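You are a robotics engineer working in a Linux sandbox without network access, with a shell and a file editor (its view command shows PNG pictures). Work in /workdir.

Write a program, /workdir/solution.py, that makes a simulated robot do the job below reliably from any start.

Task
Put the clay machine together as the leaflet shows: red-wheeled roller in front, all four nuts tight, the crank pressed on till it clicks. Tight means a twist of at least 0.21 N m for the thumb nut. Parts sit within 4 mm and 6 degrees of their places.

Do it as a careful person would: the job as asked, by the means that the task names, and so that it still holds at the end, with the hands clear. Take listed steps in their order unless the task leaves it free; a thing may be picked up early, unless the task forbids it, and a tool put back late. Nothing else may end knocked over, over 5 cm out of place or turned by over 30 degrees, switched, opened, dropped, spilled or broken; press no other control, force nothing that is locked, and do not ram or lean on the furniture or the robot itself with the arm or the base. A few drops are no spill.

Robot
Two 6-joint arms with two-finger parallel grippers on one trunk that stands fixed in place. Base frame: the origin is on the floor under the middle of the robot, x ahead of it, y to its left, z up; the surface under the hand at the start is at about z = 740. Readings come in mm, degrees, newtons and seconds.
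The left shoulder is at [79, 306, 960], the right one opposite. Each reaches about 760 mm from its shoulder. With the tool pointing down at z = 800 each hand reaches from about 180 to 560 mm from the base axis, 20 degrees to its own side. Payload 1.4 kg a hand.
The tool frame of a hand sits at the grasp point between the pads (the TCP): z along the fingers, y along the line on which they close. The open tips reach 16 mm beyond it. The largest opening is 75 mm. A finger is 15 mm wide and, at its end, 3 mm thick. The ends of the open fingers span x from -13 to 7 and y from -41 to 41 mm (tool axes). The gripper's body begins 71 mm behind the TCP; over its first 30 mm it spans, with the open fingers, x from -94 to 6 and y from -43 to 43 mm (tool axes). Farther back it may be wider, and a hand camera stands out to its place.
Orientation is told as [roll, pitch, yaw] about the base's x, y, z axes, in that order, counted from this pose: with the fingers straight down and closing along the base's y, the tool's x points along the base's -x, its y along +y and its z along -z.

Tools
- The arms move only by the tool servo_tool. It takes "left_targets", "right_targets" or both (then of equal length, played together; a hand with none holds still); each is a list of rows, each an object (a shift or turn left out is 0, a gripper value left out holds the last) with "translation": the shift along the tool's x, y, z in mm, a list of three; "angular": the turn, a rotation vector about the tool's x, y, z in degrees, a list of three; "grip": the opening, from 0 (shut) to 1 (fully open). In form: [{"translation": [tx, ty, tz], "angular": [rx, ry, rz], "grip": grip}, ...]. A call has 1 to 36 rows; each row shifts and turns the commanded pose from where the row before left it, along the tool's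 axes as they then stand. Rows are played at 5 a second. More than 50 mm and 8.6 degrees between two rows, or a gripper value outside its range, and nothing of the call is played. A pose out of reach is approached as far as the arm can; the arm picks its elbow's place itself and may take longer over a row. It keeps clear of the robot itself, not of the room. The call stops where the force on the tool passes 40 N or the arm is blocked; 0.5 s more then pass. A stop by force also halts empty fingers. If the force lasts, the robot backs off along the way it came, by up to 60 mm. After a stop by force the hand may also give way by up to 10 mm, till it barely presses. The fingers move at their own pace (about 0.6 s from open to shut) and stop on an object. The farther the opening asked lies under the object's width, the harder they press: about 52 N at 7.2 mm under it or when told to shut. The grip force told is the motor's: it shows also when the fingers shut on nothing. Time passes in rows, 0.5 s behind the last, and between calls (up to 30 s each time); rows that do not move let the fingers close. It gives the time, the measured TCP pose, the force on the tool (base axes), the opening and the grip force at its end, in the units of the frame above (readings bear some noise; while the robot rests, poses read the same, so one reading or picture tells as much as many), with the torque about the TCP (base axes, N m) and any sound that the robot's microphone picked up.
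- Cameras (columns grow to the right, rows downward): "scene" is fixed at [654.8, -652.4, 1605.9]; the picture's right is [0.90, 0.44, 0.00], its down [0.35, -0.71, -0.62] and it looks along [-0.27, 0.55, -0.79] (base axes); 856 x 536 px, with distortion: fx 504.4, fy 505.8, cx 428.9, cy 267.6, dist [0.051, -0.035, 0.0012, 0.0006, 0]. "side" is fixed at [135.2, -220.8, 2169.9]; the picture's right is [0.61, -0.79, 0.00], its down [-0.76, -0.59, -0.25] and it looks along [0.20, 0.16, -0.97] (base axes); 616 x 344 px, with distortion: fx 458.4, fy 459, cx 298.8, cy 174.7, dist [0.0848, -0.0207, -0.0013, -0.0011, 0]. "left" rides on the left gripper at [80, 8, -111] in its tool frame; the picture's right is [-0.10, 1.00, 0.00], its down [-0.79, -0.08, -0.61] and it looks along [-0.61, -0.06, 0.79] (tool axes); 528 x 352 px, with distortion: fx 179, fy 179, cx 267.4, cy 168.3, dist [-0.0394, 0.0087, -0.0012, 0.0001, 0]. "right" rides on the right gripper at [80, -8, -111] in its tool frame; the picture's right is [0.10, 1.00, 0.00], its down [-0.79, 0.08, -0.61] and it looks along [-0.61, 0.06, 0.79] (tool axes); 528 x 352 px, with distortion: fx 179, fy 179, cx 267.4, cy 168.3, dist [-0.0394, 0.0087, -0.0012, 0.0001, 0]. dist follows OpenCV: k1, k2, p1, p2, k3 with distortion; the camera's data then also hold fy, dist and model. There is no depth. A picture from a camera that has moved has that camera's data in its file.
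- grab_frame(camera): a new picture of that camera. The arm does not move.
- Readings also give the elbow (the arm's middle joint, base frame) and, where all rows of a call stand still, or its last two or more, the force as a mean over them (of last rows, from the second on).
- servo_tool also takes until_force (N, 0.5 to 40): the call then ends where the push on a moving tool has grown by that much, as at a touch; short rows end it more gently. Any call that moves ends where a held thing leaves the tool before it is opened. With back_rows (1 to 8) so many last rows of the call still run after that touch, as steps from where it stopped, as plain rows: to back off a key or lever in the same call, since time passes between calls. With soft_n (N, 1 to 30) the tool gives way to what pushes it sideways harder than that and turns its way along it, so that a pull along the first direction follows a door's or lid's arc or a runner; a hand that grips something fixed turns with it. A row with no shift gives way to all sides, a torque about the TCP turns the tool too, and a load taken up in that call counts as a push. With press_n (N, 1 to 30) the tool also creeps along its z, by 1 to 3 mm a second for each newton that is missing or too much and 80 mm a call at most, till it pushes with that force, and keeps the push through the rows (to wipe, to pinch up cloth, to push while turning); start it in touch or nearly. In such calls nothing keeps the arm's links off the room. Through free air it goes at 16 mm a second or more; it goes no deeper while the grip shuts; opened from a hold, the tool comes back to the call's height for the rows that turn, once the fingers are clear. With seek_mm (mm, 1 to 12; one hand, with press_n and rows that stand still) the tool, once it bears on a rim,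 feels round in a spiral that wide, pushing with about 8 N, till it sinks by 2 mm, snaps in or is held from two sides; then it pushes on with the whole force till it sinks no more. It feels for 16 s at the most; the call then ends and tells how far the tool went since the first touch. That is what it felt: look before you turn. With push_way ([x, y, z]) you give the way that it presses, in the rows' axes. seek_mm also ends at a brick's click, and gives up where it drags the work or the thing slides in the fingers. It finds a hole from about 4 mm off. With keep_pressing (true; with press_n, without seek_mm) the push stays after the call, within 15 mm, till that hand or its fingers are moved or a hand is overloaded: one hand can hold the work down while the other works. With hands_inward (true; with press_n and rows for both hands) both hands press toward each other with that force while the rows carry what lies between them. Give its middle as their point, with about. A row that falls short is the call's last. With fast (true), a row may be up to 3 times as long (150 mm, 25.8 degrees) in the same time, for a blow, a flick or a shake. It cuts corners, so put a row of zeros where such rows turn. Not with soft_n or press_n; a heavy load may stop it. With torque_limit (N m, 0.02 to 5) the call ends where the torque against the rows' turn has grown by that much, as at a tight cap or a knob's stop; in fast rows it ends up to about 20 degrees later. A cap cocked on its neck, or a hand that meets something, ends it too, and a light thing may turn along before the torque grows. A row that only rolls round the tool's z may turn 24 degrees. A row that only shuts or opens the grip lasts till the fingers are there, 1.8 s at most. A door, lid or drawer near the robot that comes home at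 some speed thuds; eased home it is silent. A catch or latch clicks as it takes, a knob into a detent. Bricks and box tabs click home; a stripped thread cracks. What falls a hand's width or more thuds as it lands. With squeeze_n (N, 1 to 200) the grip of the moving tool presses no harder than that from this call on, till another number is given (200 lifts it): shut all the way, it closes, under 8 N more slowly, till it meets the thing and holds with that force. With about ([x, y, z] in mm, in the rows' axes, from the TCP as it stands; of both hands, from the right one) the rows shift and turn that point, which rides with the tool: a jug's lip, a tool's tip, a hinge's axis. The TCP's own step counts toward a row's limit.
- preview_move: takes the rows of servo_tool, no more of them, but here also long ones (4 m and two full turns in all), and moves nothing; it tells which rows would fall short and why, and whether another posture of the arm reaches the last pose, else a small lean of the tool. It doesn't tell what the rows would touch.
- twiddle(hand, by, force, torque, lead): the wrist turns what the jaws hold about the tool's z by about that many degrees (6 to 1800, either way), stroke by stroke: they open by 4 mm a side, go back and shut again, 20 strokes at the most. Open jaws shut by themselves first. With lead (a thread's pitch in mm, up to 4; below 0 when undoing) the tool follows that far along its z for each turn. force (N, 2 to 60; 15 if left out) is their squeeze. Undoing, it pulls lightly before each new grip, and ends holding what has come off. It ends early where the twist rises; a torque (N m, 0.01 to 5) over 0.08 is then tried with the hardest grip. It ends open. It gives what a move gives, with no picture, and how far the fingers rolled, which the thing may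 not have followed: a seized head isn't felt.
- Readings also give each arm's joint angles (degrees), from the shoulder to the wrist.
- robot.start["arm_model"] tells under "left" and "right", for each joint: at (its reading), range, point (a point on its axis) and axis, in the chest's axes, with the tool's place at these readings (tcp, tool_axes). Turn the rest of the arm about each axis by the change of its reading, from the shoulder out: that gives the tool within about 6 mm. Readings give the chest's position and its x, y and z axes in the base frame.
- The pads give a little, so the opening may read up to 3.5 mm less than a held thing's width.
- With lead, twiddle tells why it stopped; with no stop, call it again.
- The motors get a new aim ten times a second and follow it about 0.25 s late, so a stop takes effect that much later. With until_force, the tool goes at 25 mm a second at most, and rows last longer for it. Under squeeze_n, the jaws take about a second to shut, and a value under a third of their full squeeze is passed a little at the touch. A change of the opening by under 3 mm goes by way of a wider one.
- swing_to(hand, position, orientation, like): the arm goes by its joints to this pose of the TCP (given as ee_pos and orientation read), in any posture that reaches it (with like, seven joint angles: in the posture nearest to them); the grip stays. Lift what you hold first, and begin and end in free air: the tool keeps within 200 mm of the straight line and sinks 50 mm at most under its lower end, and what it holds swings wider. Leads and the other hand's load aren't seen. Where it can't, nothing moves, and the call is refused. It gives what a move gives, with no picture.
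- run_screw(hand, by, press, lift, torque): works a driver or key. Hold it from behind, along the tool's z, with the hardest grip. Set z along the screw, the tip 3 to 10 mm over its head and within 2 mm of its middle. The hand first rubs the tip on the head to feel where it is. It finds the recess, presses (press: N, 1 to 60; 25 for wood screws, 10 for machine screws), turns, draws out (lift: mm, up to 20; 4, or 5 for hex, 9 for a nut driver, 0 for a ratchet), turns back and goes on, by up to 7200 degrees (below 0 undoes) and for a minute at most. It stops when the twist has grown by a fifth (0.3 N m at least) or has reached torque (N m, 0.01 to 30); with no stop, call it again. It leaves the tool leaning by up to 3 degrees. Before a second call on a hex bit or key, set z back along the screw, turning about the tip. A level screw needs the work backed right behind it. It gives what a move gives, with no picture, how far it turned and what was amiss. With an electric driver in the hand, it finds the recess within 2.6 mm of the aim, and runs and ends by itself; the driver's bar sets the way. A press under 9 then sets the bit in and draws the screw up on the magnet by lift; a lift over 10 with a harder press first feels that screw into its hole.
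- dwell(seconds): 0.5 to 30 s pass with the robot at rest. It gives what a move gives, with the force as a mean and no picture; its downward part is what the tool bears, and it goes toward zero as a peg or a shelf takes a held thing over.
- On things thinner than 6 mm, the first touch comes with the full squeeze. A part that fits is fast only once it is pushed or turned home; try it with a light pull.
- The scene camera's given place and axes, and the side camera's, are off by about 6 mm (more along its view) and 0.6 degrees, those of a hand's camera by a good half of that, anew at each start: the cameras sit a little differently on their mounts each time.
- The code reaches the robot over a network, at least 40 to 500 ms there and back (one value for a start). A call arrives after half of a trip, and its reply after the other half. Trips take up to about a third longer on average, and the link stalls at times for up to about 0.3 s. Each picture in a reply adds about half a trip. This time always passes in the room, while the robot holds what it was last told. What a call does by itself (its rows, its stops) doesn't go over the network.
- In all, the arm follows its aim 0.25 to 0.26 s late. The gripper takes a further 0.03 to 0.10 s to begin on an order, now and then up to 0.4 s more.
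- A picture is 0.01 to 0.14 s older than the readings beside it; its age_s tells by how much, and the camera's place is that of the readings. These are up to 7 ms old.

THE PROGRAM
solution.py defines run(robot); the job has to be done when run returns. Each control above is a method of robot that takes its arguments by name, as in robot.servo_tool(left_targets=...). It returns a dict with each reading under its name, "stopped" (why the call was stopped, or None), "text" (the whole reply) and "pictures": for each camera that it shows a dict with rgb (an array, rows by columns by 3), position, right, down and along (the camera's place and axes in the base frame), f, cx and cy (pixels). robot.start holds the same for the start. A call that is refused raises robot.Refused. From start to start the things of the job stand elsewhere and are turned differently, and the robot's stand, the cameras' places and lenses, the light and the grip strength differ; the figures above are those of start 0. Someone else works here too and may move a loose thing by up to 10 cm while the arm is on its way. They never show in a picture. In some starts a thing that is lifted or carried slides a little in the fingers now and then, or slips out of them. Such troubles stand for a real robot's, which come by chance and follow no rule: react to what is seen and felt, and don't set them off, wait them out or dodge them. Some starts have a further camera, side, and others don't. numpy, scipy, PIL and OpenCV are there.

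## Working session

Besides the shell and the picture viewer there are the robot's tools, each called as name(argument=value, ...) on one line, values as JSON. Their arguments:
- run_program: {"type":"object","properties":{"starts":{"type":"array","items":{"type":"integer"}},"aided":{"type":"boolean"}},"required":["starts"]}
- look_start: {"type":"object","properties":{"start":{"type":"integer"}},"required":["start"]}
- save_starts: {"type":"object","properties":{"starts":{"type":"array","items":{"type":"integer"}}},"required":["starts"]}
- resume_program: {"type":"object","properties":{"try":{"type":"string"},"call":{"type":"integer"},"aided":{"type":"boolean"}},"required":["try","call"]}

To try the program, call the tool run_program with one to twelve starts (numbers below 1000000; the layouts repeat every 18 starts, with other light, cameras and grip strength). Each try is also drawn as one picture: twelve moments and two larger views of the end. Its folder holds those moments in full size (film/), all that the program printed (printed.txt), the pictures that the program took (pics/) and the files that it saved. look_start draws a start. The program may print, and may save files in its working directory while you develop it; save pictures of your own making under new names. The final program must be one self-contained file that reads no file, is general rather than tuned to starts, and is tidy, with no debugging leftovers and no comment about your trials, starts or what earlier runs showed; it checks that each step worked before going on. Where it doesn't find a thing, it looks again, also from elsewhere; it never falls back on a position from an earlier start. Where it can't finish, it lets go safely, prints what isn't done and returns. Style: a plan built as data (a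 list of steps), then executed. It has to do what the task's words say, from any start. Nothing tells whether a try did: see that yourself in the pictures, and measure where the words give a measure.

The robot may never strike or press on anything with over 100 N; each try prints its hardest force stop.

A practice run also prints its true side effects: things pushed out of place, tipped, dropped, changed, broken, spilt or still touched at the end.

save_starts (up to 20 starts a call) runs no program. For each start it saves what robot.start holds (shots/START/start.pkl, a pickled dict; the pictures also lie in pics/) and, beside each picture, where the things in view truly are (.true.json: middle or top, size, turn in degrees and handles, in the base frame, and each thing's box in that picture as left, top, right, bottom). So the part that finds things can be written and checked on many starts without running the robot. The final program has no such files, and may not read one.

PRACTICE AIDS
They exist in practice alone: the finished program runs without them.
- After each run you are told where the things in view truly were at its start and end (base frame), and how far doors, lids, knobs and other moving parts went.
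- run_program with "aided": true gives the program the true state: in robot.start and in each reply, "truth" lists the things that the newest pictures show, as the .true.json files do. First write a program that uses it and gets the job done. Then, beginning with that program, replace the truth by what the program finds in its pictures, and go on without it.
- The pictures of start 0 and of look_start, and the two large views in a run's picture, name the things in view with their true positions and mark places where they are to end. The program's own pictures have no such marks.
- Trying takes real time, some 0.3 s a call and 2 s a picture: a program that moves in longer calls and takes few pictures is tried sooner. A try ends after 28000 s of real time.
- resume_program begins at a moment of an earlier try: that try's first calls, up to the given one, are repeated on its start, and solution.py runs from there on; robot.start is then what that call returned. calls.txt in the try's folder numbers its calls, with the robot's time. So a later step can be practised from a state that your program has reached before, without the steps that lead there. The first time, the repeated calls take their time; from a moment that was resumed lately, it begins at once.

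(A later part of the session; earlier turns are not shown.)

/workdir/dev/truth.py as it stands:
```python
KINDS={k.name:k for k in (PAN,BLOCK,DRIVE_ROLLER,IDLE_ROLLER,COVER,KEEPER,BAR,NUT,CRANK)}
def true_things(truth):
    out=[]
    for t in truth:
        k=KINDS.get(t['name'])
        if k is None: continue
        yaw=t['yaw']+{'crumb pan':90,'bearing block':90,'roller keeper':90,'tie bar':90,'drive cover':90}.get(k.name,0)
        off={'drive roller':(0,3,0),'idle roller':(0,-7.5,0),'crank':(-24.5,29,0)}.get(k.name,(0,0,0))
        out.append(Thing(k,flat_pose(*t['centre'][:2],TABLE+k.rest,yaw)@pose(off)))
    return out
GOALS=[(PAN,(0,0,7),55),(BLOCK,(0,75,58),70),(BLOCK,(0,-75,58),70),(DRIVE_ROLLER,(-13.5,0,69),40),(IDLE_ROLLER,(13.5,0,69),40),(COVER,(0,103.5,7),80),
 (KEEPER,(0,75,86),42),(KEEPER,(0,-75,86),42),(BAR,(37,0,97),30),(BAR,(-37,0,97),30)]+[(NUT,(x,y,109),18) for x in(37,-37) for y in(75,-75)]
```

```bash
cd /workdir && ls src dev runs | head -100 && wc -l src/*.py && cat dev/mk.sh dev/x7.py dev/harness.py
```

```text
dev:
a2.py
base.py
cal.pkl
cam.py
d1.py
d2.py
e1.py
e2.py
e3.py
e4.py
e5.py
e6.py
e7.py
e8.py
ed.py
env.py
f1.py
f2.py
f3.py
f4.py
f5.py
f6.py
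f7.py
f8.py
frames.json
g1.py
g2.py
g3.py
g4.py
h1.py
h2.py
harness.py
leaf.py
lg.py
mk.sh
p3.py
r1.py
r2.py
shapes0.py
show.py
sv.py
t.py
t2.py
true16.pkl
truth.py
views.txt
x0.py
x1.py
x2.py
x3.py
x4.py
x5.py
x6.py
x7.py
zoom.py

runs:
002_start1
003_start0
004_start0
005_start16
006_start16
007_start16
007_start34
008_start16
009_start16
010_start16
011_start16
012_start16
013_start16
014_start16
015_start16
016_start16
017_start16
018_start16
019_start16
020_start16
021_start16
022_start16
023_start16
024_start0
024_start13
024_start15
024_start3
024_start5
024_start9

src:
00_head.py
10_geometry.py
20_linkage.py
22_drive.py
25_shapes.py
27_parts.py
30_view.py
32_calibration.py
35_finding.py
40_hand.py
45_grasps.py
    8 src/00_head.py
  195 src/10_geometry.py
   71 src/20_linkage.py
  108 src/22_drive.py
  111 src/25_shapes.py
   64 src/27_parts.py
  189 src/30_view.py
   74 src/32_calibration.py
  170 src/35_finding.py
  106 src/40_hand.py
  149 src/45_grasps.py
  192 src/50_bench.py
  183 src/60_handling.py
   94 src/65_nuts.py
   39 src/70_crank.py
   82 src/80_plan.py
 1835 total
#!/bin/bash
# [CK=path/ck_x.pkl] mk.sh [extra files]: dev build
cd /workdir; (for f in src/*.py; do cat $f; echo; echo; done; cat dev/truth.py "$@" dev/harness.py
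[ -n "$CK" ] && python -c "import base64,zlib;print('CHECKPOINT=%r'%base64.b64encode(zlib.compress(open('$CK','rb').read())))") > solution.py; python -c "import ast;ast.parse(open('solution.py').read())"
def run(robot):
    b=Bench(robot); b.get_ready(); print('missing',[k.name for k in b.missing()])
    for i in (1,2,3,6,7,14,9,13):
        robot.checkpoint(str(i),(b,i))
        if not carry_out(b,PLAN[i]): break
    b.make_way(); b.overview()

# ---- dev harness
import pickle, time, traceback, io, base64, zlib
_G = globals()
class _P(pickle.Pickler):
    def persistent_id(s, o):
        if isinstance(o, Recorder): return ('robot',)
        if isinstance(o, Kind): return ('name', next(k for k, v in _G.items() if v is o))
        if isinstance(o, type) and _G.get(o.__name__) is o and o.__module__ == Kind.__module__: return ('name', o.__name__)
class Recorder:
    def __init__(s, robot):
        s.robot, s.start, s.Refused, s.log, s.tag, s.base = robot, robot.start, robot.Refused, [], '', 0
    def __getattr__(s, name):
        if name.startswith('__'): raise AttributeError(name)
        def call(**kw):
            rep = getattr(s.robot, name)(**kw)
            s.log.append(dict(rep, call=name, args=kw, tag=s.tag, n=s.base + len(s.log) + 1))
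            return rep
        return call
    def note(s, **kw):
        if s.log: s.log[-1].update(kw)
    def save(s): pickle.dump((s.start, s.log), open('log.pkl', 'wb'))
    def checkpoint(s, name, state):
        f = io.BytesIO(); n = s.base + len(s.log); _P(f).dump((n, state)); open('ck_%s.pkl' % name, 'wb').write(f.getvalue()); print('checkpoint', name, 'call', n)
    def restore(s, data=None):
        class U(pickle.Unpickler):
            def persistent_load(u, p): return s if p[0] == 'robot' else _G[p[1]]
        s.base, state = U(io.BytesIO(data or zlib.decompress(base64.b64decode(CHECKPOINT)))).load(); return state
np.set_printoptions(precision=2, suppress=True, linewidth=200)
def six(a): return as_six(a) * [1, 1, 1, 57.3, 57.3, 57.3]
if 'run' in _G:
    _run = run
    def run(robot):
        rec = Recorder(robot)
        try: _run(rec)
        finally: rec.save()
```

```bash
cd /workdir && cat src/00_head.py src/10_geometry.py src/20_linkage.py src/22_drive.py
```

```text
from dataclasses import dataclass
from functools import cache
from itertools import product

import cv2
import numpy as np
from scipy.spatial import ConvexHull
from scipy.spatial.transform import Rotation
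# ---------------------------------------------------------------- geometry

EX, EY, EZ = np.eye(3)


def turn(axis, degrees):
    return cv2.Rodrigues(np.radians(degrees) * np.asarray(axis, float))[0]


def rotvec(rotation):
    return Rotation.from_matrix(rotation).as_rotvec()


def pose(position=(0, 0, 0), rotation=np.eye(3)):
    result = np.eye(4)
    result[:3, :3], result[:3, 3] = rotation, position
    return result


def poses(positions, rotations):
    """A stack of poses."""
    result = np.zeros(np.broadcast_shapes(np.shape(positions)[:-1], np.shape(rotations)[:-2]) + (4, 4))
    result[..., :3, :3], result[..., :3, 3], result[..., 3, 3] = rotations, positions, 1
    return result


def flat_pose(x, y, z, yaw=0.0):
    return pose((x, y, z), turn(EZ, yaw))


def shifted(a, shift):
    return pose(shift) @ a


def lifted(a, height):
    return shifted(a, height * EZ)


def inverse(a):
    return pose(-a[:3, :3].T @ a[:3, 3], a[:3, :3].T)


def carry(a, points):
    return np.asarray(points, float) @ a[:3, :3].T + a[:3, 3]


def nudge(six):
    """The pose given by a shift (mm) and a rotation vector (radians)."""
    return pose(six[:3], cv2.Rodrigues(np.asarray(six[3:], float))[0])


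def as_six(a):
    return np.concatenate([a[..., :3, 3], rotvec(a[..., :3, :3])], -1)


def yaw_of(a):
    return np.degrees(np.arctan2(a[1, 0] - a[0, 1], a[0, 0] + a[1, 1]))


def tilt_of(a):
    return np.degrees(np.arccos(np.clip(a[2, 2], -1, 1)))


def wrap(degrees):
    return (degrees + 180) % 360 - 180


def unit(vectors):
    return vectors / (np.linalg.norm(vectors, axis=-1, keepdims=True) + 1e-12)


def spread(shift, angle):
    """Standard deviations of a pose, from millimetres and degrees."""
    return np.r_[np.broadcast_to(shift, 3), np.radians(np.broadcast_to(angle, 3))]


def lattice(*spans):
    """All points of a grid; each span is a list of coordinates."""
    return np.stack(np.meshgrid(*spans, indexing="ij"), -1).reshape(-1, len(spans)).astype(float)


def span(limit, step):
    return np.linspace(-limit, limit, 2 * int(np.ceil(limit / step)) + 1)


def levelled(place, height):
    return flat_pose(place[0, 3], place[1, 3], height, yaw_of(place))


class Shape:
    """A union of convex solids, with points sampled along the edges that a picture can show."""

    SPACING = 2.5

    def __init__(self):
        self.solids, self.rods, self.samples = [], [], []

    def add_edge(self, a, b, first, second):
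        count = max(1, int(np.linalg.norm(b - a) / self.SPACING + 0.37))
        for share in (np.arange(count) + 0.5) / count:
            self.samples.append((a + share * (b - a), unit(b - a), first, second))

    def prism(self, axis, low, high, outline, edges=True):
        """Extrudes a convex, counter-clockwise outline along a coordinate axis."""
        w, u, v = np.roll(np.eye(3), -axis, axis=0)
        corners = np.array([p * u + q * v for p, q in outline])
        following = np.roll(corners, -1, axis=0)
        normals = unit(np.cross(following - corners, w))
        self.solids.append((np.vstack([normals, w, -w]), np.r_[(normals * corners).sum(1), high, -low]))
        for i in range(len(corners) if edges else 0):
            self.add_edge(corners[i] + low * w, following[i] + low * w, normals[i], -w)
            self.add_edge(corners[i] + high * w, following[i] + high * w, normals[i], w)
            if normals[i] @ normals[i - 1] < 0.9:
                self.add_edge(corners[i] + low * w, corners[i] + high * w, normals[i], normals[i - 1])
        return self

    def box(self, x, y, z):
        (x0, x1), (y0, y1) = sorted(x), sorted(y)
        return self.prism(2, z[0], z[1], [(x0, y0), (x1, y0), (x1, y1), (x0, y1)])

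    def ring(self, axis, level, centre, radius, facing=0):
        """A circular edge: the rim of a rod's end (facing +1 or -1) or of a hole (0)."""
        w, u, v = np.roll(np.eye(3), -axis, axis=0)
        count = 16 if radius < 7.3 else 32
        for angle in np.arange(count) * 2 * np.pi / count:
            out = np.cos(angle) * u + np.sin(angle) * v
            point = level * w + centre[0] * u + centre[1] * v + radius * out
            self.samples.append((point, np.cross(w, out), out * abs(facing), facing * w))
        return self

    def rod(self, axis, low, high, centre, radius):
        w, u, v = np.roll(np.eye(3), -axis, axis=0)
        angles = np.arange(12) * np.pi / 6
        self.prism(axis, low, high, np.c_[np.cos(angles), np.sin(angles)] * radius + centre, edges=False)
        middle = centre[0] * u + centre[1] * v
        self.rods.append((middle + low * w, middle + high * w, radius))
        return self.ring(axis, low, centre, radius, -1).ring(axis, high, centre, radius, 1)

    def hull(self, corners):
        planes = np.unique(ConvexHull(corners).equations.round(5), axis=0)
        self.solids.append((planes[:, :3], -planes[:, 3]))
        return self

    def line(self, corners):
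        for a, b in zip(corners, corners[1:]):
            self.add_edge(a, b, np.zeros(3), np.zeros(3))
        return self

    def contains(self, points, margin=0.0):
        inside = np.zeros(len(points), bool)
        for normals, offsets in self.solids:
            inside |= (points @ normals.T <= offsets + margin).all(1)
        return inside

    def finish(self):
        """Drops the edges that lie buried or flat where two solids meet."""
        points, tangents, first, second = map(np.array, zip(*self.samples))
        filled = sum(self.contains(points + 0.7 * (i * first + j * second)).astype(int)
                     for i in (-1, 1) for j in (-1, 1))
        self.kept = (filled % 2 == 1) | ~first.any(1)
        self.points, self.tangents = points[self.kept], tangents[self.kept]
        self.low, self.high = points.min(0), points.max(0)
        return self

    def gap(self, points, far=30.0):
        """Roughly how near the nearest of the points comes to the shape; below zero where one is inside."""
        points = points[((points > self.low - far) & (points < self.high + far)).all(1)]
        return min([far, *((points @ normals.T - offsets).max(1).min(initial=far) for normals, offsets in self.solids)])

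    def hides(self, eye, points, margin=-0.25):
        """Tells for each point whether this shape lies between it and the eye."""
        hidden = np.zeros(len(points), bool)
        for normals, offsets in self.solids:
            gap = offsets + margin - normals @ eye
            rate = (points - eye) @ normals.T + 1e-9
            share = gap / rate
            enter = np.where(rate < 0, share, 0).max(1)
            leave = np.where(rate > 0, share, 1).min(1)
            hidden |= np.maximum(enter, 0) < np.minimum(leave, 1)
        return hidden

    def contours(self, eye):
        """All edge points and their directions, with the rods' outlines as the eye sees them."""
        points, tangents = [self.points], [self.tangents]
        for a, b, radius in self.rods:
            along = unit(b - a)
            toward = eye - a - along * ((eye - a) @ along)
            lean = min(radius / (np.linalg.norm(toward) + 1e-9), 1)
            count = max(1, int(np.linalg.norm(b - a) / self.SPACING + 0.37))
            line = a + np.outer((np.arange(count) + 0.5) / count, b - a)
            for side in (-1, 1):
                out = lean * unit(toward) + side * np.sqrt(1 - lean ** 2) * np.cross(along, unit(toward))
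                points.append(line + radius * out)
                tangents.append(np.tile(along, (count, 1)))
        return np.vstack(points), np.vstack(tangents)
# ---------------------------------------------------------------- arm kinematics

JOINTS = [0, 1, 3, 4, 5, 6]


def angle_about(axis, a, b):
    """The turn about an axis, in degrees, that brings direction a to direction b."""
    return np.degrees(np.arctan2(np.cross(a, b) @ axis, (a * b).sum(-1) - (a @ axis) * (b @ axis)))


def moved(motions, vector, weight=1):
    """A point (weight 1) or a direction (weight 0) after each of the motions."""
    return motions[..., :3, :3] @ vector + weight * motions[..., :3, 3]


class Linkage:
    """The nominal geometry of one arm; angles and poses may come in stacks."""

    def __init__(self, start, side):
        model = start["arm_model"][side]
        chest = pose(start["chest position"], Rotation.from_matrix(np.transpose(start["chest axes"])).as_matrix())
        self.zero = np.array(model["at"])[JOINTS]
        self.limits = np.array(model["range"])[JOINTS]
        self.points = carry(chest, np.array(model["point"])[JOINTS])
        self.axes = unit(np.array(model["axis"])[JOINTS] @ chest[:3, :3].T)
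        self.home = chest @ pose(model["tcp"], Rotation.from_matrix(np.transpose(model["tool_axes"])).as_matrix())
        self.twists = np.zeros((6, 4, 4))
        for twist, axis, point in zip(self.twists, self.axes, self.points):
            twist[:3, :3], twist[:3, 3] = np.cross(np.eye(3), axis), np.cross(point, axis)

    def spin(self, joint, degrees):
        angle, twist = np.radians(degrees)[..., None, None], self.twists[joint]
        return np.eye(4) + np.sin(angle) * twist + (1 - np.cos(angle)) * (twist @ twist)

    def links(self, angles):
        """How each link has moved from where the model shows it."""
        motions = [self.spin(0, angles[..., 0] - self.zero[0])]
        for joint in range(1, 6):
            motions.append(motions[-1] @ self.spin(joint, angles[..., joint] - self.zero[joint]))
        return motions

    def forward(self, angles):
        return self.links(angles)[-1] @ self.home

    def jacobian(self, angles):
        """Shift (mm) and turn (radians) of the tool for one radian of each joint, in the base's axes."""
        motions = self.links(angles)
        tool = (motions[-1] @ self.home)[:3, 3]
        axes = np.array([moved(motion, axis, 0) for motion, axis in zip(motions, self.axes)])
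        points = np.array([moved(motion, point) for motion, point in zip(motions, self.points)])
        return np.c_[np.cross(axes, tool - points), axes].T

    def solve(self, tool):
        """Joint angles for tool poses. Beyond its reach the arm comes out stretched straight."""
        points, axes, normal = self.points, self.axes, self.axes[1]
        wrist = points[4] + axes[4] * ((points[5] - points[4]) @ axes[4])
        motion = tool @ inverse(self.home)
        base = angle_about(axes[0], wrist - points[0], moved(motion, wrist) - points[0])
        motion = self.spin(0, -base) @ motion
        last = moved(motion, axes[5], 0)
        lean = np.degrees(np.arcsin(np.clip(last @ normal, -1, 1)) - np.arcsin(axes[5] @ normal))
        lean = lean * np.sign(np.cross(axes[4], axes[5]) @ normal)
        pitch = angle_about(normal, moved(self.spin(4, lean), axes[5], 0), last)
        rest = self.spin(4, -lean) @ self.spin(3, -pitch) @ motion
        roll = angle_about(axes[5], axes[4], moved(rest, axes[4], 0))
        upper, fore = points[2] - points[1], points[3] - points[2]
        span = moved(motion, wrist) + moved(self.spin(3, pitch), points[3] - wrist, 0) - points[1]
        bend = ((span ** 2).sum(-1) - upper @ upper - fore @ fore) / (2 * np.sqrt((upper @ upper) * (fore @ fore)))
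        elbow = np.degrees(np.arccos(np.clip(bend, -1, 1))) - angle_about(normal, upper, fore)
        shoulder = angle_about(normal, upper + moved(self.spin(2, elbow), fore, 0), span)
        return wrap(self.zero + np.stack([base, shoulder, elbow, pitch - shoulder - elbow, lean, roll], -1))
# ---------------------------------------------------------------- moving the joints

STIFFNESS = np.array([80, 80, 80, 12, 10, 10]) * 1000.0


def read_pose(reply, side):
    rotation = Rotation.from_euler("xyz", reply[side + "_orientation"], degrees=True).as_matrix()
    return pose(reply[side + "_ee_pos"], rotation * [-1, 1, -1])


def eased(count):
    share = np.linspace(0, 1, count + 1)[1:]
    return share * share * (3 - 2 * share)


class Drive:
    """Moves one arm through joint angles, leading each joint by the lag that friction and load cause."""

    def __init__(self, robot, side):
        self.robot, self.side = robot, side
        self.linkage = Linkage(robot.start, side)
        self.lag = np.array([0.4, 1.55, 0.85, 0.85, 0.9, 0.95])
        self.sag = np.zeros(6)
        self.weight = 0.0
        self.adrift = False
        self.slack = np.zeros(6)
        self.aim = self.angles = self.linkage.solve(read_pose(robot.start, side))
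        self.read(robot.start)

    def read(self, reply):
        before, self.reply = self.angles, reply
        self.angles = self.linkage.solve(read_pose(reply, self.side))
        self.slack = np.clip(self.slack + (self.angles - before) / 0.2, -1, 1)
        self.width = reply[self.side + "_width"]
        self.force = np.array(reply[self.side + "_contact_force"])
        self.torque = np.array(reply[self.side + "_ft_torque"])
        self.heard = str(reply.get("heard", ""))
        if "commanded pose is now the measured" in reply["text"]:
            self.aim = self.angles

    def rows_to(self, aim):
        """The rows that lead from the present aim to the next."""
        count = 1
        while True:
            poses = self.linkage.forward(np.linspace(self.aim, aim, count + 1))
            steps = as_six(np.linalg.inv(poses[:-1]) @ poses[1:])
            shifts, turns = steps[:, :3], np.degrees(steps[:, 3:])
            if np.linalg.norm(shifts, axis=1).max() < 49 and np.linalg.norm(turns, axis=1).max() < 8.5:
                self.aim = aim
                return [{"translation": s.tolist(), "angular": t.tolist()} for s, t in zip(shifts, turns)]
            count += 1

    def send(self, aims, grips=None, **options):
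        """Plays the aims, with the openings (mm) that grips gives by index; tells whether all were played."""
        waiting = list(enumerate(aims))
        while waiting:
            rows = []
            while waiting and len(rows) < 33:
                index, aim = waiting.pop(0)
                rows += self.rows_to(aim)
                if grips and index in grips:
                    rows[-1]["grip"] = float(np.clip(grips[index] / 75, 0, 1))
            self.read(self.robot.servo_tool(**{self.side + "_targets": rows}, **options))
            if any("out of reach" in key for key in self.reply):
                self.adrift = True
            if self.reply["stopped"] or self.adrift:
                return False
        return True

    def relax(self):
        """Takes the aim back to where the arm is, so that it stops pressing."""
        self.send([self.resting(self.angles)] * 2)

    def anchor(self):
        """Commands the present pose outright, so that the aim is known again."""
        self.aim, self.adrift = self.resting(self.angles), False
        tool = self.linkage.forward(self.aim)
        orientation = Rotation.from_matrix(tool[:3, :3] * [-1, 1, -1]).as_euler("xyz", degrees=True)
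        self.read(self.robot.swing_to(hand=self.side, position=tool[:3, 3].tolist(), orientation=orientation.tolist(),
                                      like=self.reply[self.side + "_joint angles"]))

    def yielding(self, angles, force):
        """How far, in degrees, the aims must lead the joints for the tool to push with a force."""
        return np.degrees(np.asarray(force) @ self.linkage.jacobian(angles)[:3] / STIFFNESS)

    def resting(self, angles):
        return angles + self.sag + self.yielding(angles, self.weight * EZ)

    def leading(self, path, start):
        """Aims for a path of joint angles, and the way in which each joint moves last."""
        aims, ways, turned = [], np.zeros(6), start
        for angles in path:
            moves = abs(angles - turned) > 0.12 * (ways * (angles - turned) <= 0)
            ways = np.where(moves, np.sign(angles - turned), ways)
            turned = np.where(moves, angles, turned)
            aims.append(self.resting(angles) + ways * self.lag)
        return aims, ways

    def follow(self, path, grip=None, free=True):
        """Takes the joints along a path. In free air, what they miss by corrects the next lead."""
        before = self.angles
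        aims, ways = self.leading(path, before)
        done = self.send([*aims, aims[-1], self.resting(path[-1])], None if grip is None else {0: grip})
        if done and free:
            miss = np.clip(path[-1] - self.angles, -0.8, 0.8) * abs(ways)
            self.sag = np.clip(self.sag + 0.25 * miss, -3, 3)
            self.lag = np.clip(self.lag + 0.1 * miss * ways, 0.1, 2.5)
        return done
```

```bash
cd /workdir && cat src/25_shapes.py src/27_parts.py src/30_view.py src/32_calibration.py
```

```text
# ---------------------------------------------------------------- the gripper and the machine's parts
# Machine axes: x away from the robot, y to its left, z up, from the table midway between the studs.

TABLE = 740.0
STUD_X, STUD_Y, STUD_TOP, WALL_TOP, PLATE_TOP = 37.0, 75.0, 127.0, 60.0, 9.0

# Cross-sections of a finger in tool axes: z, far x, near x, thickness.
FINGER = np.array([(16, 4.5, 5.4, 1.4), (13.5, -5.4, 6.5, 2.4), (10, -9.1, 6.5, 3.2), (6, -12.7, 6.5, 3.9),
                   (-1, -18.5, 6.5, 5.1), (-9.5, -23.6, 6.5, 6.6), (-14, -26.4, 6.5, 7.8), (-22, -31.5, 6.5, 11.2),
                   (-31, -38, 6.5, 15), (-42, -45, 6.5, 19.6), (-52, -50, 6.5, 23.6), (-70, -60, 6.5, 26)])


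def finger_outline(width):
    """The edges of both fingers that the hand's camera sees against the background."""
    z, far, near, thickness = FINGER.T
    shape = Shape()
    for side in (-1, 1):
        shape.line(np.c_[near, side * (width / 2 + thickness), z][:11])
        shape.line(np.c_[far, np.full(len(z), side * width / 2), z][:8])
    return shape.finish()


def finger_sections(width, side):
    return np.array([[(far, side * width / 2, z), (near, side * width / 2, z),
                      (near, side * (width / 2 + thickness), z), (far, side * (width / 2 + thickness), z)]
                     for z, far, near, thickness in FINGER])


@cache
def gripper_points(width):
    """Points on the fingers, the gripper's body and its camera, in tool axes."""
    fingers = []
    for z in np.r_[16, np.arange(13.5, -70, -6)]:
        far, near, thickness = (np.interp(-z, -FINGER[:, 0], column) for column in FINGER.T[1:])
        faces = np.outer((-1, 1), (width / 2, width / 2 + thickness)).ravel()
        fingers.append(lattice(np.linspace(far, near, 2 + int((near - far) / 7)), faces, [z]))
    body = lattice(np.linspace(-94, 6, 13), np.linspace(-43, 43, 11), [-71])
    back = lattice((-94, -44, 6), (-50, 0, 50), (-101, -140))
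    stalk = lattice(np.linspace(16, 76, 6), (-20, 0, 20), [-125])
    camera = lattice((75, 88, 101), (-21, -7, 7, 21), (-110, -135))
    return np.vstack([*fingers, body, back, stalk, camera])


def frame_shape():
    shape = Shape().box((-54.8, 54.8), (-88.8, 126.8), (2, PLATE_TOP))
    for side in (-1, 1):
        shape.box((-47.3, 47.3), (side * STUD_Y - 8.5, side * STUD_Y + 8.5), (PLATE_TOP, WALL_TOP))
        shape.box((side * 27.9, side * 31.2), (8.5 - STUD_Y, STUD_Y - 8.5), (PLATE_TOP, 11))
        shape.box((side * 33.4, side * 36.9), (STUD_Y + 8.5, 123.9), (PLATE_TOP, 10.5))
        for row in (-1, 1):
            shape.rod(2, WALL_TOP, STUD_TOP, (row * STUD_X, side * STUD_Y), 3.85)
    return shape.box((-33.4, 33.4), (120.4, 123.9), (PLATE_TOP, 10.5)).finish()


def block_shape():
    shape = Shape().box((-47, 47), (-9, 9), (0, 7))
    shape.prism(1, -9, 9, [(7, -8.8), (21.8, -8.8), (28, -6.1), (28, 6.1), (21.8, 8.8), (7, 8.8)])
    for side in (-1, 1):
        outline = [(7, 18.2), (21.8, 18.2), (28, 20.9), (28, 47), (7, 47)]
        shape.prism(1, -9, 9, [(z, side * x) for z, x in outline[::side]]).ring(2, 28, (side * STUD_X, 0), 4.55)
    return shape.finish()


def keeper_shape():
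    shape = Shape().box((-47, 47), (-9, 9), (0, 11))
    for side in (-1, 1):
        shape.box((side * 10.5, side * 16.5), (-7.5, 7.5), (-12, 0)).ring(2, 11, (side * STUD_X, 0), 4.55)
    return shape.finish()


def bar_shape():
    return Shape().box((-9, 9), (-86, 86), (0, 12)).ring(2, 12, (0, -STUD_Y), 4.7).ring(2, 12, (0, STUD_Y), 4.7).finish()


def nut_shape():
    return Shape().rod(2, 0, 16, (0, 0), 13.8).ring(2, 16, (0, 0), 4.1).finish()


def roller_shape(driven):
    shape = Shape().rod(1, -65, 65, (0, 0), 13).rod(1, 65, 90, (0, 0), 4).rod(1, 90, 103, (0, 0), 13)
    if driven:
        shape.rod(1, -94, -89.5, (0, 0), 6.5)
    return shape.rod(1, -109.5 if driven else -88, -65, (0, 0), 4).finish()


def pan_shape():
    shape = Shape().box((-26.3, 26.3), (-61.3, 61.3), (0, 1.2))
    for side in (-1, 1):
        shape.box((side * 26.3, side * 27.5), (-58, 58), (0, 20)).box((-23, 23), (side * 61.3, side * 62.5), (0, 20))
    shape.finish()
    level = abs(shape.tangents[:, 2]) < 0.5
    shape.points, shape.tangents = shape.points[level], shape.tangents[level]
    return shape


def cover_shape():
    shape = Shape().box((-33, 33), (-16.5, 16.5), (82, 85)).box((-33, 33), (13.5, 16.5), (0, 82))
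    for side in (-1, 1):
        shape.box((side * 30, side * 33), (-16.5, 13.5), (0, 82))
    return shape.box((-5.4, 5.4), (-8.7, 12.7), (85, 103)).finish()


def crank_shape():
    shape = Shape().rod(1, -28, 0, (0, 0), 10.2).rod(1, -58, -28, (0, 49.5), 9.3).rod(1, -28, -22.4, (0, 49.5), 9.3)
    return shape.box((0, 49.5), (-28, -22.4), (-9.3, 9.3)).ring(1, 0, (0, 0), 4.3).finish()


def leaflet_shape():
    """The standing leaflet: the room that it takes up, and the outline of its face."""
    corners = np.array([(-96, -210, 0), (-96, 210, 0), (38, 210, 265), (38, -210, 265), (96, -210, 0), (96, 210, 0)])
    return Shape().hull(corners + (0.6, 0, 0)).line(corners[[0, 1, 2, 3, 0]]).finish()
@dataclass(eq=False)
class Kind:
    """One sort of part. Its axes are those that it has in the finished machine."""

    name: str
    shape: Shape
    count: int = 1
    rest: float = 0.0             # height of its origin while it lies ready
    top: float = 0.0              # height of the outline by which it is found
    paint: tuple = ("grey", ())   # its telling colour, and spots that have it
    turns: tuple = (0, 180)       # turns about the vertical after which it looks the same
    holds: tuple = ()             # where the fingertips go, the tool's azimuth there, the width between the pads
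    opening: float = 24.0         # how much wider than the part the fingers come down
    skew: float = 0.0             # degrees by which the closing jaws may turn it on the table
    lean: float = 0.0             # degrees by which it may be tilted across the jaws while it is set in
    weight: float = 0.5           # newtons


def holds(spots, azimuths, width):
    return tuple((spot, azimuth, width) for spot in spots for azimuth in azimuths)


ALONG, ACROSS = (0, 180), (-90, 90)
WHEEL = lattice((-5, 5), (94, 99), [4])
FRAME = Kind("frame", frame_shape())
LEAFLET = Kind("leaflet", leaflet_shape())
PAN = Kind("crumb pan", pan_shape(), top=20, paint=("grey", lattice((-15, 15), (-45, 0, 45), [20])),
           holds=holds([(0, y, 5) for y in (0, -20, 20)], ACROSS, 55), lean=8)
BLOCK = Kind("bearing block", block_shape(), 2, top=28, paint=("pale", lattice((-27, -3, 3, 27), (-4, 4), [28])),
             holds=holds([(0, 0, 4)], ALONG, 18), skew=45)
DRIVE_ROLLER = Kind("drive roller", roller_shape(True), rest=20, paint=("red", WHEEL), turns=(0,),
                    holds=holds([(0, 0, -8)], ACROSS, 26), lean=16, weight=2)
IDLE_ROLLER = Kind("idle roller", roller_shape(False), rest=20, paint=("blue", WHEEL), turns=(0,),
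                   holds=holds([(0, 0, -7)], ACROSS, 26), lean=16, weight=2)
COVER = Kind("drive cover", cover_shape(), top=85, paint=("teal", lattice((-26, -16, 16, 26), (-8, 8), [85])), turns=(0,),
             holds=holds([(0, 2, 88)], ALONG, 21.4) + holds([(0, 2, 88)], ACROSS, 10.8), skew=15)
KEEPER = Kind("roller keeper", keeper_shape(), 2, rest=12, top=11, paint=("dark", lattice(span(26, 13), (-4, 4), [11])),
              holds=holds([(0, 0, -1)], ALONG, 18), skew=45)
BAR = Kind("tie bar", bar_shape(), 2, top=12, paint=("grey", lattice((-4, 4), span(60, 30), [12])),
           holds=holds([(0, y, 1.5) for y in (0, -25, 25)], ACROSS, 18), skew=35, lean=16)
NUT = Kind("thumb nut", nut_shape(), 4, top=16, paint=("brass", lattice((-6, 6), (-6, 6), [16])),
           turns=tuple(range(0, 360, 15)), holds=holds([(0, 0, 3)], (0,), 27.6))
CRANK = Kind("crank", crank_shape(), rest=10.2, paint=("red", lattice((46, 53), (-36, -44, -52), [3])), turns=(0,),
             holds=holds([(25, -25.2, -7)], ALONG, 5.6), opening=16, skew=15)
PARTS = PAN, BLOCK, DRIVE_ROLLER, IDLE_ROLLER, COVER, KEEPER, BAR, NUT, CRANK


@dataclass(eq=False)
class Thing:
    kind: Kind
    place: np.ndarray
    fitted: bool = False

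    def gap(self, points):
        return self.kind.shape.gap(carry(inverse(self.place), points))

    def distance(self, place):
        return np.linalg.norm(self.place[:3, 3] - place[:3, 3])

    def points(self):
        return carry(self.place, self.kind.shape.points)

    def overlaps(self, other, margin=-1.0):
        return self.distance(other.place) < 330 and min(self.gap(other.points()), other.gap(self.points())) < margin
# ---------------------------------------------------------------- pictures and edge fitting

class View:
    """One picture with its lens, prepared for measuring edges."""

    def __init__(self, picture):
        self.rgb = picture["rgb"]
        self.size = np.array(self.rgb.shape[1::-1])
        self.focal = np.array([picture["f"], picture.get("fy", picture["f"])])
        self.centre = np.array([picture["cx"], picture["cy"]])
        self.lens = np.array(picture.get("dist", np.zeros(5)), float)
        axes = np.array([picture["right"], picture["down"], picture["along"]], float).T
        self.camera = pose(picture["position"], Rotation.from_matrix(axes).as_matrix())
        smooth = cv2.GaussianBlur(self.rgb.astype(np.float32), (0, 0), 0.6)
        mixing = np.array([[0.33, 0.34, 0.33], [0.7, -0.7, 0], [0.35, 0.35, -0.7]], np.float32)
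        self.channels = smooth @ mixing.T
        self.brightness = cv2.GaussianBlur(self.channels[..., 0], (0, 0), 3)
        self.free = np.ones(self.rgb.shape[:2], np.uint8)
        self.maps = {}

    def project(self, points):
        """Pixels of points that are given in the camera's axes."""
        x, y = np.moveaxis(np.clip(points[..., :2] / np.maximum(points[..., 2:], 1), -2.2, 2.2), -1, 0)
        k1, k2, p1, p2 = self.lens[:4]
        r2 = x * x + y * y
        near = np.minimum(r2, 4.0 if self.focal[0] < 250 else 1.3)
        radial = 1 + k1 * near + k2 * near * near
        bent = np.stack([x * radial + 2 * p1 * x * y + p2 * (r2 + 2 * x * x),
                         y * radial + p1 * (r2 + 2 * y * y) + 2 * p2 * x * y], -1)
        return bent * self.focal + self.centre

    def rays(self, pixels):
        """Directions, in the camera's axes, of the given pixels."""
        matrix = np.array([[self.focal[0], 0, self.centre[0]], [0, self.focal[1], self.centre[1]], [0, 0, 1]])
        flat = cv2.undistortPoints(np.array(pixels, float).reshape(-1, 1, 2), matrix, self.lens).reshape(-1, 2)
        return np.c_[flat, np.ones(len(flat))]

    def sample(self, image, pixels, how=cv2.INTER_LINEAR):
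        spots = np.asarray(pixels, np.float32).reshape(-1, 2)
        grid = np.pad(spots, ((0, 64 - len(spots) % 64), (0, 0))).reshape(-1, 64, 2)
        values = cv2.remap(image, grid, None, how, borderMode=cv2.BORDER_REPLICATE).reshape(-1, *image.shape[2:])
        return values[:len(spots)].reshape(np.shape(pixels)[:-1] + image.shape[2:])

    def mask_gripper(self, tool, width):
        """Leaves out what the gripper covers; tool is its pose in the camera's axes."""
        covered = np.zeros_like(self.free)
        body = [(6, y, z) for y in (-width / 2 - 27, width / 2 + 27) for z in (-65, -120)]
        pieces = [np.vstack(pair) for side in (-1, 1) for sections in [finger_sections(width, side)]
                  for pair in zip(sections, sections[1:])]
        for corners in [*pieces, body, [(6, y, z) for y in (-46, 46) for z in (-69, -190)]]:
            pixels = self.project(carry(tool, corners)).astype(np.float32)
            cv2.fillConvexPoly(covered, np.rint(cv2.convexHull(pixels)).astype(int), 1)
        self.free = 1 - cv2.dilate(covered, cv2.getStructuringElement(cv2.MORPH_ELLIPSE, (5, 5)))
        self.maps = {}

    def shows(self, points):
        pixels = self.project(points)
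        inside = (points[:, 2] > 15) & (pixels > 2).all(1) & (pixels < self.size - 3).all(1)
        return inside & (self.sample(self.free, pixels, cv2.INTER_NEAREST) > 0)

    def visible_edges(self, shape, place, others=(), whole=False):
        """Edge points and directions of a shape at a place (camera axes) that nothing covers, or only itself."""
        eye = inverse(place)[:3, 3]
        points, tangents = shape.contours(eye)
        seen = carry(place, points)
        keep = (whole | self.shows(seen)) & ~shape.hides(eye, points)
        for other, other_place in others:
            back = inverse(other_place)
            keep[keep] = ~other.hides(back[:3, 3], carry(back, seen[keep]), 0.3)
        cells = np.floor(self.project(seen[keep]) / 1.6) @ (1, 4096)
        apart = np.flatnonzero(keep)[np.sort(np.unique(cells, return_index=True)[1])]
        return points[apart], tangents[apart]

    def normals(self, seen, directions):
        along = unit(self.project(seen + 0.2 * directions) - self.project(seen))
        return np.c_[-along[:, 1], along[:, 0]]

    def edge_peaks(self, pixels, normals, reach):
        """Offsets and strengths of the edges met along each normal, up to reach pixels away."""
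        steps = np.arange(-reach - 1, reach + 1.01, 0.5)
        line = pixels[:, None] + steps[None, :, None] * normals[:, None]
        along = (normals[:, ::-1] * [1, -1])[:, None]
        profile = sum(self.sample(self.channels, line + k * along, cv2.INTER_CUBIC) for k in (-1.2, 0, 1.2)) / 3
        slope = np.linalg.norm(profile[:, 2:] - profile[:, :-2], axis=2)
        before, here, after = slope[:, :-2], slope[:, 1:-1], slope[:, 2:]
        offsets = steps[2:-2] + 0.25 * (after - before) / np.maximum(2 * here - before - after, 1e-6)
        contrast = here / (self.sample(self.brightness, line[:, 2:-2]) + 25)
        peak = (here > before) & (here >= after) & (contrast > 0.014)
        peak &= self.sample(self.free, line[:, 2:-2], cv2.INTER_NEAREST) > 0
        return np.where(peak, offsets, 0), np.where(peak, contrast / (contrast + 0.04), 0)

    def edge_maps(self, blur):
        """For eight directions, how near each pixel lies to an edge that runs that way."""
        if blur not in self.maps:
            gx, gy = (cv2.Sobel(self.channels, cv2.CV_32F, *order, scale=0.125) for order in ((1, 0), (0, 1)))
            xx, xy, yy = (gx * gx).sum(2), (gx * gy).sum(2), (gy * gy).sum(2)
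            angle, slope = 0.5 * np.arctan2(2 * xy, xx - yy), np.sqrt(xx + yy)
            rows, columns = np.indices(slope.shape, np.float32)
            ahead, behind = (cv2.remap(slope, columns + k * np.cos(angle), rows + k * np.sin(angle), cv2.INTER_LINEAR)
                             for k in (1, -1))
            contrast = np.maximum(slope / (self.brightness + 25) - 0.012, 0)
            strength = contrast / (contrast + 0.03) * (slope >= np.maximum(ahead, behind))
            layers = [cv2.GaussianBlur(strength * np.cos(angle - k * np.pi / 8) ** 16, (0, 0), blur) for k in range(8)]
            layers = np.minimum(np.array(layers) * 2.5 * blur, 1)
            self.maps[blur] = (layers - 0.6 * layers.mean(0)) * self.free
        return self.maps[blur]

    def edge_score(self, pixels, normals, blur):
        """The mean support that sets of edge pixels (last but one axis) find in the picture."""
        ways = np.rint(np.arctan2(normals[..., 1], normals[..., 0]) * 8 / np.pi).astype(int) % 8
        spots = np.rint(pixels).astype(int)
        inside = ((spots >= 0) & (spots < self.size)).all(-1)
        spots = np.clip(spots, 0, self.size - 1)
        return (self.edge_maps(blur)[ways, spots[..., 1], spots[..., 0]] * inside).mean(-1)


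class Fit:
    """A shape's place in the camera's axes, with its covariance and how well the edges agree."""

    def __init__(self, place, covariance=np.eye(6) * 1e6, score=0.0, count=0):
        self.place, self.covariance, self.score, self.count = place, covariance, score, count
        self.support = (score - 0.2) * count


def match_edges(view, points, tangents, place, reach):
    """Measures the picture's edges near the given ones, and how these move with the pose."""
    seen = carry(place, points)
    pixels = view.project(seen)
    normals = view.normals(seen, tangents @ place[:3, :3].T)
    slope = np.stack([((view.project(seen + 0.1 * axis) - pixels) * normals).sum(1) for axis in place[:3, :3].T], 1)
    jacobian = 10 * np.c_[slope, np.cross(points, slope)]
    return (jacobian, *view.edge_peaks(pixels, normals, reach))


def best_peaks(offsets, strengths, predicted, width):
    misses = offsets - predicted[:, None]
    weights = strengths / (1 + (misses / width) ** 2) ** 2
    rows, pick = np.arange(len(offsets)), weights.argmax(1)
    return offsets[rows, pick], weights[rows, pick]


def fit_shape(view, shape, guess, sigma, others=(), start=None, widths=(3.0, 1.8, 1.0, 0.7)):
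    """Moves a shape from its guessed place until its edges lie on the picture's.

    sigma is how far the guess may be off: six deviations in the shape's axes, or a covariance.
    """
    prior = np.linalg.inv(np.diag(sigma ** 2) if np.ndim(sigma) == 1 else sigma)
    place = guess if start is None else start
    for width in widths:
        points, tangents = view.visible_edges(shape, place, others)
        if len(points) < 12:
            return Fit(guess)
        jacobian, offsets, strengths = match_edges(view, points, tangents, place, np.ceil(2 * width + 1))
        drift, step = as_six(inverse(guess) @ place), np.zeros(6)
        trust = 1 / (0.6 + 0.5 * width) ** 2
        for _ in range(6):
            found, weights = best_peaks(offsets, strengths, jacobian @ step, width)
            information = trust * (jacobian.T * weights) @ jacobian + prior
            step = np.linalg.solve(information, trust * jacobian.T @ (weights * found) - prior @ drift)
        place = place @ nudge(step)
    score = best_peaks(offsets, strengths, jacobian @ step, 1.2)[1].mean()
    return Fit(place, np.linalg.inv(information), score, len(points))


def thin_out(count, most):
    return np.linspace(0, count - 1, min(count, most)).astype(int)


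def sweep(view, shape, guess, reach, roll, others=(), keep=4):
    """The most promising places that turning the camera by up to reach and roll degrees gives a shape."""
    points, tangents = view.visible_edges(shape, guess, others)
    if len(points) < 12:
        return []
    some = thin_out(len(points), 90)
    seen, directions = carry(guess, points[some]), tangents[some] @ guess[:3, :3].T
    sight = unit(seen.mean(0))
    across = unit(np.cross(sight, EY))
    pitch = np.degrees(2.2 / view.focal[0])
    pans = np.arange(-np.ceil(reach / pitch), np.ceil(reach / pitch) + 1) * pitch
    rolls = np.arange(-np.ceil(roll / 3), np.ceil(roll / 3) + 1) * 3
    grid = np.stack(np.meshgrid(pans, pans, rolls), -1).reshape(-1, 3)
    turns = Rotation.from_rotvec(grid @ [across, np.cross(sight, across), sight], degrees=True).as_matrix()
    scores = view.edge_score(view.project(seen @ turns.transpose(0, 2, 1)), view.normals(seen, directions), 2.0)
    places = []
    while len(places) < keep and scores.max() > 0:
        best = scores.argmax()
        places.append(pose(rotation=turns[best]) @ guess)
        scores[np.linalg.norm((grid - grid[best]) / [pitch, pitch, 4], axis=1) < 2.1] = 0
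    return places
# ---------------------------------------------------------------- where the hand truly is

class Calibration:
    """Learns, from sightings of the machine's frame, how one arm differs from its readings.

    The unknowns are the place of the arm's base, each joint's offset, scale and play, and the tool's seat.
    """

    BASE, OFFSET, SCALE, PLAY, SEAT = (slice(6 * i, 6 * i + 6) for i in range(5))
    USUAL = np.r_[np.zeros(12), [0.008, 0.01, 0.005, 0, 0, 0], [-0.18, -0.08, 0, 0, -0.08, -0.12], np.zeros(6)]
    SPREAD = np.r_[spread([11, 11, 7], [0.3, 0.3, 0.8]), [1.2, 1.2, 1.2, 4, 4, 4], [0.008] * 6,
                   [0.1, 0.06, 0.03, 0.05, 0.1, 0.1], spread(0.8, 0.3)]

    def __init__(self, linkage, pivot):
        self.linkage, self.pivot = linkage, pivot
        self.levers = np.radians(linkage.jacobian(linkage.zero)[:3])
        self.values = self.USUAL.copy()
        self.covariance = np.diag(self.SPREAD ** 2)
        self.sightings = []

    def ends(self, values):
        """The base's and the seat's corrections; the base takes back most of what the offsets shift the tool by."""
        base = self.pivot @ nudge(values[self.BASE]) @ inverse(self.pivot)
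        return pose(-self.levers @ values[self.OFFSET]) @ base, nudge(values[self.SEAT])

    def true_angles(self, angles, slack, values):
        return (angles + values[self.OFFSET] + values[self.SCALE] * (angles - self.linkage.zero)
                + values[self.PLAY] * slack)

    def tool(self, angles, slack=0, values=None):
        """The tool's true pose for read joint angles; slack tells on which side each joint's play lies."""
        values = self.values if values is None else values
        base, seat = self.ends(values)
        return base @ self.linkage.forward(self.true_angles(angles, slack, values)) @ seat

    def angles(self, tool, slack=0):
        """The joint readings at which the tool truly has the given pose."""
        values, zero = self.values, self.linkage.zero
        base, seat = self.ends(values)
        true = self.linkage.solve(inverse(base) @ tool @ inverse(seat))
        return zero + (true - zero - values[self.OFFSET] - values[self.PLAY] * slack) / (1 + values[self.SCALE])

    def slopes(self, angles, slack, held):
        """Where things at the poses held (tool axes) lie, and how that changes with each unknown."""
        places = self.tool(angles, slack) @ held
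        backs = np.linalg.inv(places)
        changes = [as_six(backs @ self.tool(angles, slack, self.values + step) @ held) / step.sum()
                   for step in np.diag(self.SPREAD * 1e-3)]
        return places, np.stack(changes, -1)

    def doubt(self, angles, slack, held):
        """The covariance, in its own axes, of the place of a thing that is seen from the tool."""
        slope = self.slopes(angles, slack, held)[1]
        return slope @ self.covariance @ slope.T + self.jitter(slope)

    def jitter(self, slopes):
        loose = 0.07 * slopes[..., self.OFFSET]
        return loose @ np.swapaxes(loose, -1, -2) + np.diag(spread(0.3, 0.06) ** 2)

    def learn(self, angles, slack, held, covariance, place):
        """Takes in that a thing at a known place was seen at the pose held, in the tool's axes."""
        self.sightings.append((angles, slack, held, 3 * covariance, inverse(place)))
        angles, slack, held, covariances, backs = map(np.array, zip(*self.sightings))
        trust = np.ones(len(angles))
        for round_ in range(5):
            places, slopes = self.slopes(angles, slack, held)
            misses = as_six(backs @ places)
            weights = np.linalg.inv(covariances + self.jitter(slopes))
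            if round_ > 1:
                trust = 1 / (1 + np.einsum("ni,nij,nj->n", misses, weights, misses) / 15)
            weighted = trust[:, None, None] * np.swapaxes(slopes, 1, 2) @ weights
            self.covariance = np.linalg.inv((weighted @ slopes).sum(0) + np.diag(self.SPREAD ** -2))
            pull = np.einsum("nij,nj->i", weighted, misses) + (self.values - self.USUAL) / self.SPREAD ** 2
            self.values = self.values - self.covariance @ pull
```

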